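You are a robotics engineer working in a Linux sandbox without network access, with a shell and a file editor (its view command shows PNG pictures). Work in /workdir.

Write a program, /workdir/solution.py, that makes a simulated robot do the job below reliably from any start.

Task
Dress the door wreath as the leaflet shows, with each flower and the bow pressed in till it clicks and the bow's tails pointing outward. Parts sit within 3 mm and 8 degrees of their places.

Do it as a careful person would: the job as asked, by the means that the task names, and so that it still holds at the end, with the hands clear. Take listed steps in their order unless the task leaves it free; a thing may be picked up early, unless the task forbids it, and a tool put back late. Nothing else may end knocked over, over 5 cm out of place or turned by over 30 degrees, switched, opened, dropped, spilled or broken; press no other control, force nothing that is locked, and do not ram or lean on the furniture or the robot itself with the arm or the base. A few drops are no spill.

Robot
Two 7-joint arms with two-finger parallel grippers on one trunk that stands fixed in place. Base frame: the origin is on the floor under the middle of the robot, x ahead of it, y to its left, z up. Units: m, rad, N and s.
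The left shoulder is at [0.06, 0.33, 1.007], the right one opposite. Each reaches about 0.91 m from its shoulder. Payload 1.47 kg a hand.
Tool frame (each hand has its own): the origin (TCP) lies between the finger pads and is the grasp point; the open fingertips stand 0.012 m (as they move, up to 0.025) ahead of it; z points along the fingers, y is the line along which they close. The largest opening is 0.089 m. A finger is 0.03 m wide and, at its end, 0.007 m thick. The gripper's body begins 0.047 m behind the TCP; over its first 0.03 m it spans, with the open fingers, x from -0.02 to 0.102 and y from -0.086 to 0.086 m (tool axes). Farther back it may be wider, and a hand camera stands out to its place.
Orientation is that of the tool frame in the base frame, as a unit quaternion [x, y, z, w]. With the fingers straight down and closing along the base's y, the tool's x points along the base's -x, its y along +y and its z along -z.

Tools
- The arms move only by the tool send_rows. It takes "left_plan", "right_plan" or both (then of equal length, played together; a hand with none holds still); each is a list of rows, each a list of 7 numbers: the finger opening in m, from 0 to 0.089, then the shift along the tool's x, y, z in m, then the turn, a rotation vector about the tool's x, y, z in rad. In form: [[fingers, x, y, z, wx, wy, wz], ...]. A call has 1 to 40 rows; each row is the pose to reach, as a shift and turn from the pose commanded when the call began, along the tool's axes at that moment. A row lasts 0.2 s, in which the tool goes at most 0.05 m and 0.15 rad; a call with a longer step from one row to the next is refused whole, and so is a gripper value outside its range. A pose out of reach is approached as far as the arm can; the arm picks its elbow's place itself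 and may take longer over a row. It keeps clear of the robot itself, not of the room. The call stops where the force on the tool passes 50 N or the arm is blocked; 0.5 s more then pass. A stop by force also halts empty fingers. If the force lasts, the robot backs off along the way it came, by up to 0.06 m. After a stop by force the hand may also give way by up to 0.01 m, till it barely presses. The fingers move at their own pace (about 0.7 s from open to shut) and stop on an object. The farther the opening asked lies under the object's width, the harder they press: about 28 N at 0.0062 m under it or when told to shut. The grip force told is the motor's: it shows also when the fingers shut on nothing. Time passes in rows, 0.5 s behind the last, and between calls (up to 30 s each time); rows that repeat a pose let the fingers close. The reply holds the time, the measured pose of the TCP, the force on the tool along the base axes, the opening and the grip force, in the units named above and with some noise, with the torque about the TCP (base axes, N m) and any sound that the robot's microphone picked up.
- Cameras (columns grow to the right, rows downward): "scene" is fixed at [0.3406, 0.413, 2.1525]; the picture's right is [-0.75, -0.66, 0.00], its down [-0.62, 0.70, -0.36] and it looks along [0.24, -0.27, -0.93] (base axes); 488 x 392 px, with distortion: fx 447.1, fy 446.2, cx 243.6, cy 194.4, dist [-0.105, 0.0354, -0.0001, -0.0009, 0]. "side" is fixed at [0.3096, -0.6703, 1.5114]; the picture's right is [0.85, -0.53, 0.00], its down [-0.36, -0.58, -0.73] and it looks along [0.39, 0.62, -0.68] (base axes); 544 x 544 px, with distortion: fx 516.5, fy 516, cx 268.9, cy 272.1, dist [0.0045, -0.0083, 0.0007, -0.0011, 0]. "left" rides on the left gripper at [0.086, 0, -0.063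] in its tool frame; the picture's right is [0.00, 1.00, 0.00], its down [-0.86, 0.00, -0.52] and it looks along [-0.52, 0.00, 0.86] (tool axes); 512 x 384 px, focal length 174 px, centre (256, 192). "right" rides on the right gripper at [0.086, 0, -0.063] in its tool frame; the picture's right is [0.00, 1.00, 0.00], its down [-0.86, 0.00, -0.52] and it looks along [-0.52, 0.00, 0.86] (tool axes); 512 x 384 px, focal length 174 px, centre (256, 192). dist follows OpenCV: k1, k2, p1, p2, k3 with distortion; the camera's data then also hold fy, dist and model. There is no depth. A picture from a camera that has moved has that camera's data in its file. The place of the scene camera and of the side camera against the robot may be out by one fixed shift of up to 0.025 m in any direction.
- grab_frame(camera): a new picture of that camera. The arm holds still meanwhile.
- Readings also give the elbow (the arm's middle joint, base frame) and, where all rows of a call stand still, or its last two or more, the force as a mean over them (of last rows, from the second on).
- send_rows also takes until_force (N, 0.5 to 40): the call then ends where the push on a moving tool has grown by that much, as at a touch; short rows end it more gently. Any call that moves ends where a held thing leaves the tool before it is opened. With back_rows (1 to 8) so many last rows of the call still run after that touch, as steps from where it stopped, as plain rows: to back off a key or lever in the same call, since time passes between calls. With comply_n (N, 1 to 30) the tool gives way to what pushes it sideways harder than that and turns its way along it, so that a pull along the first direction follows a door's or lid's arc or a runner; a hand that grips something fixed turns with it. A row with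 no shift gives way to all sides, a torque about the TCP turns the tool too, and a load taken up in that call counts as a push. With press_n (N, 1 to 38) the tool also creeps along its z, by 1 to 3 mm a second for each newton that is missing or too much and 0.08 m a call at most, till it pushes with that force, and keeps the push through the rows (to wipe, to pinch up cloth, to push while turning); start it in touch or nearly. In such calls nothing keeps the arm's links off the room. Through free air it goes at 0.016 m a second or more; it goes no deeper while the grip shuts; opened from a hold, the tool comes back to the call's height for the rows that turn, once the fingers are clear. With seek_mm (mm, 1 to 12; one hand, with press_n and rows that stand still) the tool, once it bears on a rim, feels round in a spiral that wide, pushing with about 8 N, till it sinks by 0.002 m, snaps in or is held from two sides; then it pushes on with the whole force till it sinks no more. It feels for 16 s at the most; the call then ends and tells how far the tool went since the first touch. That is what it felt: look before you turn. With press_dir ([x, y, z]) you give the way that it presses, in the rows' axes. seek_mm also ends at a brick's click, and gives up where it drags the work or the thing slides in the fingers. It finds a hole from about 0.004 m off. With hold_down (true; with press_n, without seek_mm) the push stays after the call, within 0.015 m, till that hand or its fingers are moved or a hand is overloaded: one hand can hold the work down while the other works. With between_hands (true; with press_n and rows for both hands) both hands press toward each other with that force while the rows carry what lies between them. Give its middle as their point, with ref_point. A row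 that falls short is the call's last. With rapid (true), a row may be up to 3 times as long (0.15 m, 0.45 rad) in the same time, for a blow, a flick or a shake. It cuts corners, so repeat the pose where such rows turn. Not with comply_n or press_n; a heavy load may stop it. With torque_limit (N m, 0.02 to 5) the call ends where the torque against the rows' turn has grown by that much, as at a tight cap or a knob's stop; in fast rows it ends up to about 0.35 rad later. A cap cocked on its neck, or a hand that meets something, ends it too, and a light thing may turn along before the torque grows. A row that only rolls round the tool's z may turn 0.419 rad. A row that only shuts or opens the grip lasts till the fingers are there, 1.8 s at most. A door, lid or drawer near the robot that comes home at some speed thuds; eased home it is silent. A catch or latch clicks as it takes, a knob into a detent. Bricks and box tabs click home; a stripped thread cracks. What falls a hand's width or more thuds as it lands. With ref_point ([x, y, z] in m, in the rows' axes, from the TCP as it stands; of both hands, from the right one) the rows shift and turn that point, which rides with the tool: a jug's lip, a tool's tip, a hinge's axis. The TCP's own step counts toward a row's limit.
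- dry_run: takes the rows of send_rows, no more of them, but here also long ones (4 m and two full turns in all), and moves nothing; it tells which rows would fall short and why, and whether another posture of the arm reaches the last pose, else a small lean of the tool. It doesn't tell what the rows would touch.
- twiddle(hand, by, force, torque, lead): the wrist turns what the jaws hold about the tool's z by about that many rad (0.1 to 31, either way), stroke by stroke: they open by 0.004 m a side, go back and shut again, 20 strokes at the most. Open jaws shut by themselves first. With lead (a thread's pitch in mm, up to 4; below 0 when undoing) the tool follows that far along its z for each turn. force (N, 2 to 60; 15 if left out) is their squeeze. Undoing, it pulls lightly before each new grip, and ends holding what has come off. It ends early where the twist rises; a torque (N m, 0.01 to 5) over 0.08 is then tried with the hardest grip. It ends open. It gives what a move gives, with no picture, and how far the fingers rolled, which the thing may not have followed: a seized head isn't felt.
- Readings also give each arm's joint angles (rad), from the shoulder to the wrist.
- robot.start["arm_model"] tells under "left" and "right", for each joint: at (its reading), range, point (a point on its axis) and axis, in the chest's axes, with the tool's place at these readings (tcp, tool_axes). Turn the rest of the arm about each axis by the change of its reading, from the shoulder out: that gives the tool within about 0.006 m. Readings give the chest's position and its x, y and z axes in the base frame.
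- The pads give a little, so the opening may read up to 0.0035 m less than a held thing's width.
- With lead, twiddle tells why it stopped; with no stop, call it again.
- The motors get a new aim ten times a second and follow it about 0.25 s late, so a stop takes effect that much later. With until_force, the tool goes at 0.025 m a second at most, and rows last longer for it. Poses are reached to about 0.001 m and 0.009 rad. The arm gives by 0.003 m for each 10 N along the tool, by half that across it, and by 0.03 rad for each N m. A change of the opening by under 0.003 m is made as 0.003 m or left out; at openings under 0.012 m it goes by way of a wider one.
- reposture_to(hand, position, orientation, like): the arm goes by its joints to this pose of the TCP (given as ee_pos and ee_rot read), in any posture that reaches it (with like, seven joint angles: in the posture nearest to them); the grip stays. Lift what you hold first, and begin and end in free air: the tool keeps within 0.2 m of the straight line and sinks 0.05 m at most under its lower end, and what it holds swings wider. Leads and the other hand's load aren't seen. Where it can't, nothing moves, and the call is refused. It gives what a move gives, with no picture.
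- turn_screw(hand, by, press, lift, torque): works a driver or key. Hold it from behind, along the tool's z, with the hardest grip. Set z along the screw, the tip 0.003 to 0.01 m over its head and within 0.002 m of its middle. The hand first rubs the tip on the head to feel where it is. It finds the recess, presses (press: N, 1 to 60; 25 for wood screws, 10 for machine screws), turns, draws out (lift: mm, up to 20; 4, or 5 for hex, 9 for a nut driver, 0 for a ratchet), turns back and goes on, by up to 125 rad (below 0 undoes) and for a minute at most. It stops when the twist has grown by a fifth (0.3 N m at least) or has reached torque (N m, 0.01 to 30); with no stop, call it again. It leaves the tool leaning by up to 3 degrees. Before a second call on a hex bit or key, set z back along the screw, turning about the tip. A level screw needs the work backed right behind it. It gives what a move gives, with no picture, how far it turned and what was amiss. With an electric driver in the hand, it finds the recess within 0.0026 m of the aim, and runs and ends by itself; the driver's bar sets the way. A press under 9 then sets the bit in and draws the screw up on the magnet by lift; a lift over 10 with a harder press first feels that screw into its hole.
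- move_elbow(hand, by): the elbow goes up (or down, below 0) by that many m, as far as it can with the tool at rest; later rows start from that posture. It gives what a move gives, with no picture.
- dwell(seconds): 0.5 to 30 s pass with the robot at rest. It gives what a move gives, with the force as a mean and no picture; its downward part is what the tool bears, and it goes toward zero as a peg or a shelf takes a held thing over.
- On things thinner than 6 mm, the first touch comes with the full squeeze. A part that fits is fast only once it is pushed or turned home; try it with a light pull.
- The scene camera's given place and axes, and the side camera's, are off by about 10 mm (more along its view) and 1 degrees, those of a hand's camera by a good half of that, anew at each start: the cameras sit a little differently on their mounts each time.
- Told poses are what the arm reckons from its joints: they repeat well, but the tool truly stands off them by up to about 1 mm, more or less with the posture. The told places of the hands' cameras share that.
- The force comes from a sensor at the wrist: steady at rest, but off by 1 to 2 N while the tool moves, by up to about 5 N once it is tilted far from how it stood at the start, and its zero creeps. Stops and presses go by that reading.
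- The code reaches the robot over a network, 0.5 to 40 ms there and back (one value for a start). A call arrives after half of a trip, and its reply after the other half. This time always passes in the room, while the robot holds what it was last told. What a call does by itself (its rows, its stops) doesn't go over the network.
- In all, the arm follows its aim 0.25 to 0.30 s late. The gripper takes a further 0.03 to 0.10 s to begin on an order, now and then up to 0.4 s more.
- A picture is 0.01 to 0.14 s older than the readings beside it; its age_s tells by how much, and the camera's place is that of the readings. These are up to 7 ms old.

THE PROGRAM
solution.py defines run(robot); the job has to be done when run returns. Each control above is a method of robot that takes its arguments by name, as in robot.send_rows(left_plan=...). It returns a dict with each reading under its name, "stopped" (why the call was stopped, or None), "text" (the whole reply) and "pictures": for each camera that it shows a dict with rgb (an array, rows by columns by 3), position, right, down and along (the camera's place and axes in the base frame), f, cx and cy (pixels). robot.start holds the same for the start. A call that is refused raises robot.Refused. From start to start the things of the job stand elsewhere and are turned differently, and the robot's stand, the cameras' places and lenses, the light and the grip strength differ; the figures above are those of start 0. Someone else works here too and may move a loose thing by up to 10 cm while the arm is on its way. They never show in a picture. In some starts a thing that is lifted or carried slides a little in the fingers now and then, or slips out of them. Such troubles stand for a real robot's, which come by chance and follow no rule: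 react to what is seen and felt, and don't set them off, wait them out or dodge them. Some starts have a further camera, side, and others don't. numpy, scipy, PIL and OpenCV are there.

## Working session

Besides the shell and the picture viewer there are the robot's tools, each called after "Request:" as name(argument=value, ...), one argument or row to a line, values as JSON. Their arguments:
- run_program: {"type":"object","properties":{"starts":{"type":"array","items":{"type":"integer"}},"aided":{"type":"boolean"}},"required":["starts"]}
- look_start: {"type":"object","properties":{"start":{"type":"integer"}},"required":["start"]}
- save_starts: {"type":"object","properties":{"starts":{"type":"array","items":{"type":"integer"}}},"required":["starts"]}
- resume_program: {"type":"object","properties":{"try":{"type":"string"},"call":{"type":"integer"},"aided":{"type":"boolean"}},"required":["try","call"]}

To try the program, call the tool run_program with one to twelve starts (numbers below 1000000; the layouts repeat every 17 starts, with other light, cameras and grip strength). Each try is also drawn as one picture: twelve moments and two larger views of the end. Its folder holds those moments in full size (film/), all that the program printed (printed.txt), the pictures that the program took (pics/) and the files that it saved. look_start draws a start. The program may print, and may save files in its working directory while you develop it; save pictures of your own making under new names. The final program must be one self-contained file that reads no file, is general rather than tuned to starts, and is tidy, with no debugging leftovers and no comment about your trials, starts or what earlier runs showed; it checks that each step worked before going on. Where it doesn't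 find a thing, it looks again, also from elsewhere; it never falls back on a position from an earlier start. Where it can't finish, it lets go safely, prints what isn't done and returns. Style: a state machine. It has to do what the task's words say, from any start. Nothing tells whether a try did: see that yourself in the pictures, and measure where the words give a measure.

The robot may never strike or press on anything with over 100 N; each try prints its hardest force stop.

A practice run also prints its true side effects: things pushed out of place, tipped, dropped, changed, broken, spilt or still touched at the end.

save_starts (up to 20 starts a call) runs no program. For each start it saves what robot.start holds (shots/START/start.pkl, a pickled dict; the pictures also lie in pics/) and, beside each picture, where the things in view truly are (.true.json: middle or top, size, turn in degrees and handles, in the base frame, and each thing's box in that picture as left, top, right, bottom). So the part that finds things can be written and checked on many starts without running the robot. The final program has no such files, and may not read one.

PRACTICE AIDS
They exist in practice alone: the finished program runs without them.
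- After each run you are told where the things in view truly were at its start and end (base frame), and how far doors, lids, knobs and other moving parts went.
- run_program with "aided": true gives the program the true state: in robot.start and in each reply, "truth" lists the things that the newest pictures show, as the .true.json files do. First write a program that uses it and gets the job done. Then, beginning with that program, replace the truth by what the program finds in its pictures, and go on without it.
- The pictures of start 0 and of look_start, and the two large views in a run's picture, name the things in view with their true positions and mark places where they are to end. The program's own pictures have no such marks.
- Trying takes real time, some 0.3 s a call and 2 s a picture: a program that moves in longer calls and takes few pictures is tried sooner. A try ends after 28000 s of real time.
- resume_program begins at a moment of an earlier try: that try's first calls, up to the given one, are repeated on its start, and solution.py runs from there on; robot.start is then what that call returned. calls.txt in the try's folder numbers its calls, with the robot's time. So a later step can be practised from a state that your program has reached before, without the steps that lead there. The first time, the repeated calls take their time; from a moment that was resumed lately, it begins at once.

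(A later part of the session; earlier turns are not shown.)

View /workdir/runs/035_start74/film.png

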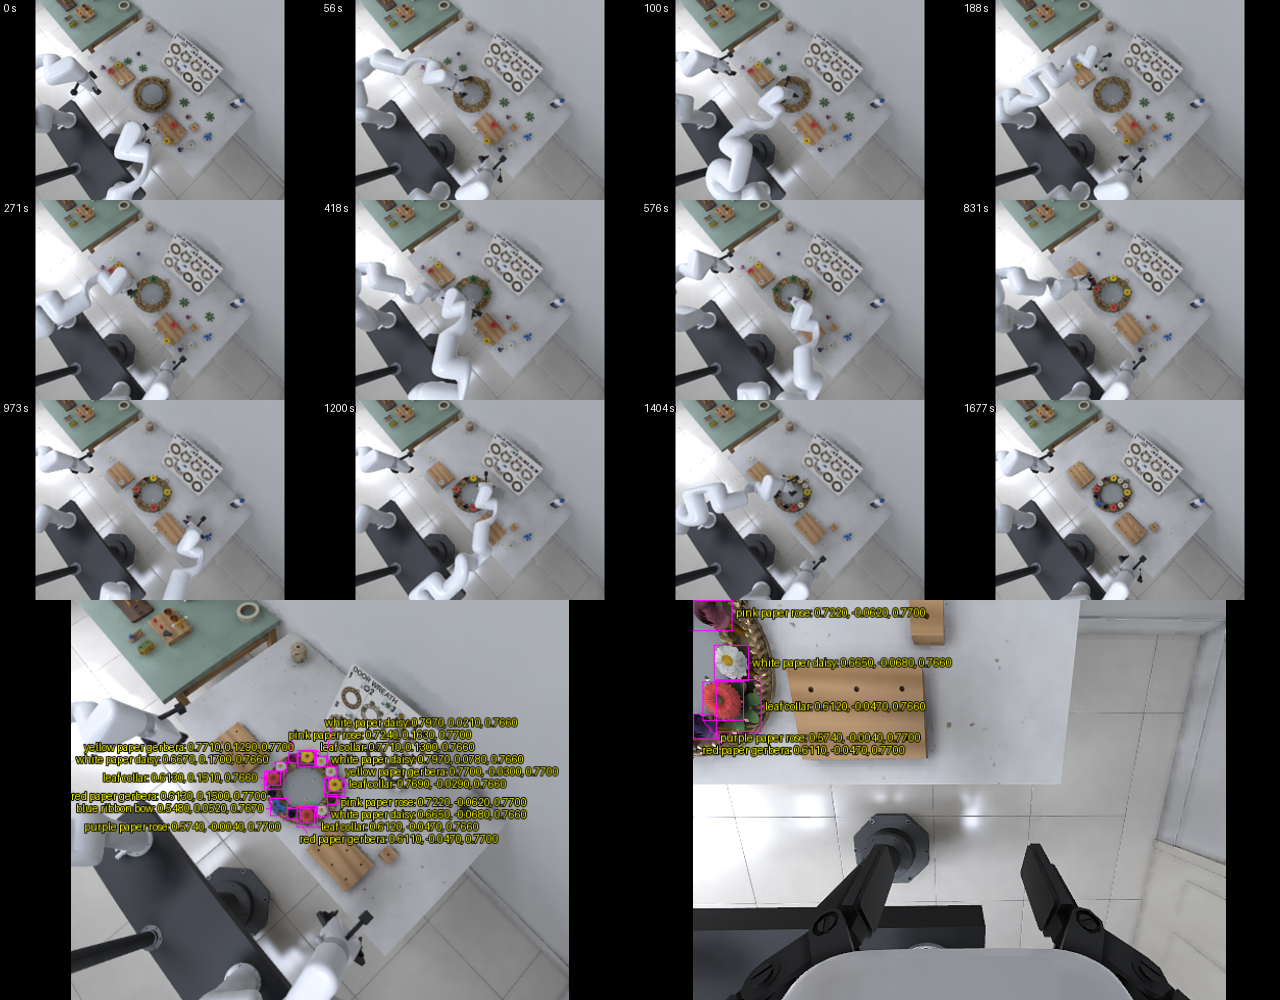

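View /workdir/v/end035.png

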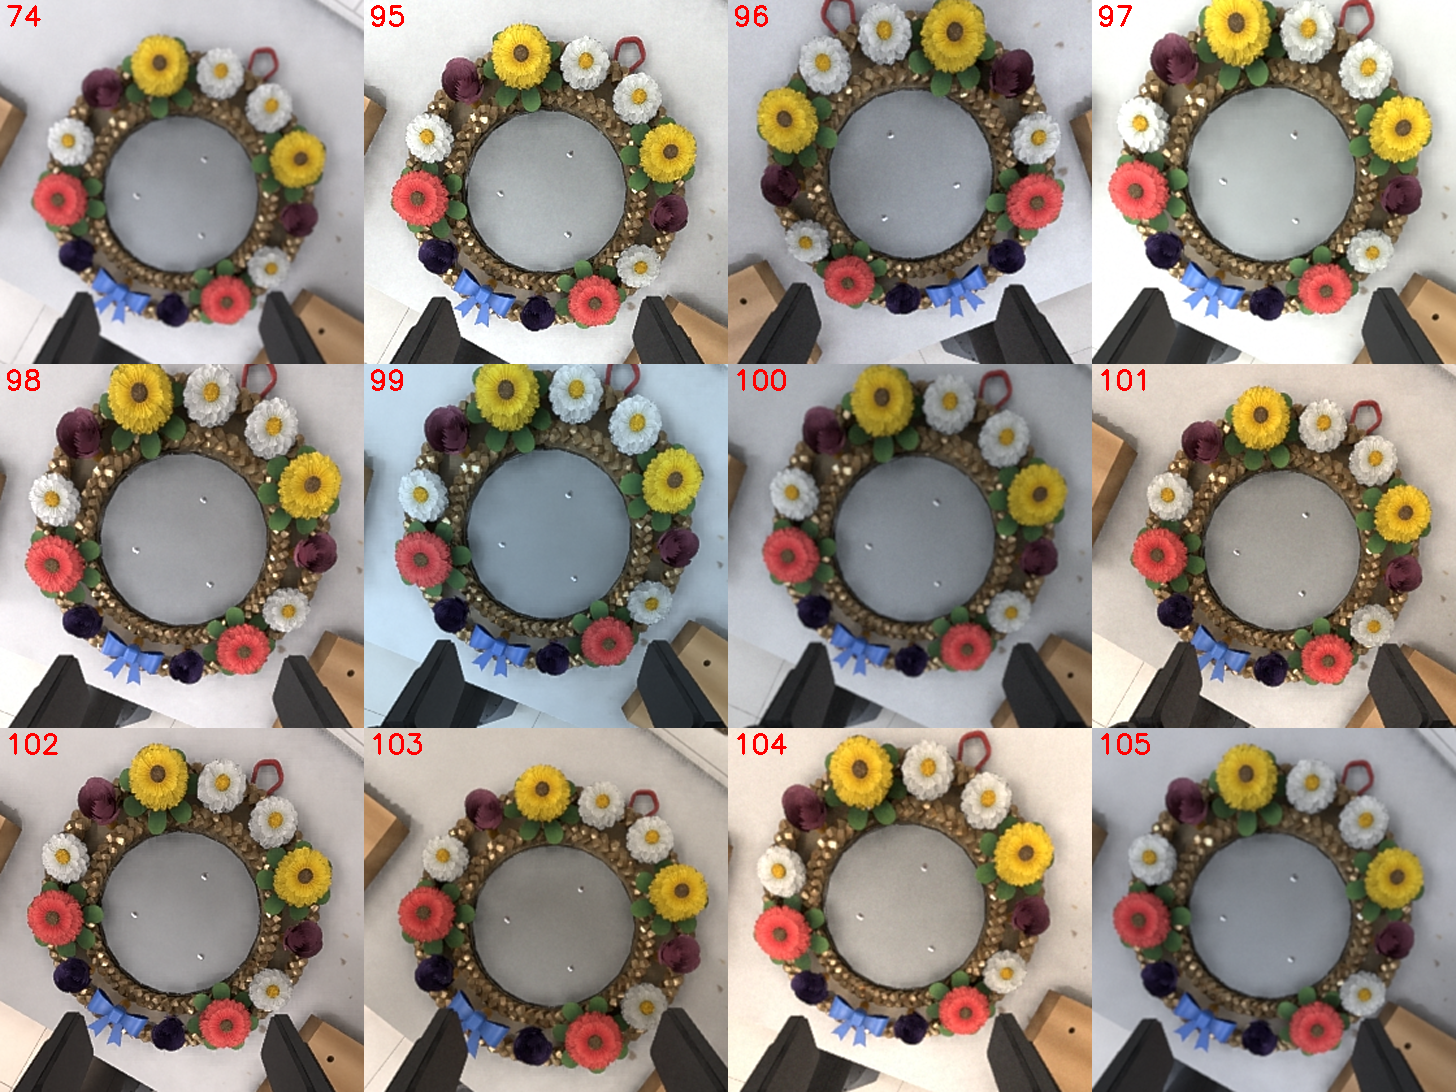

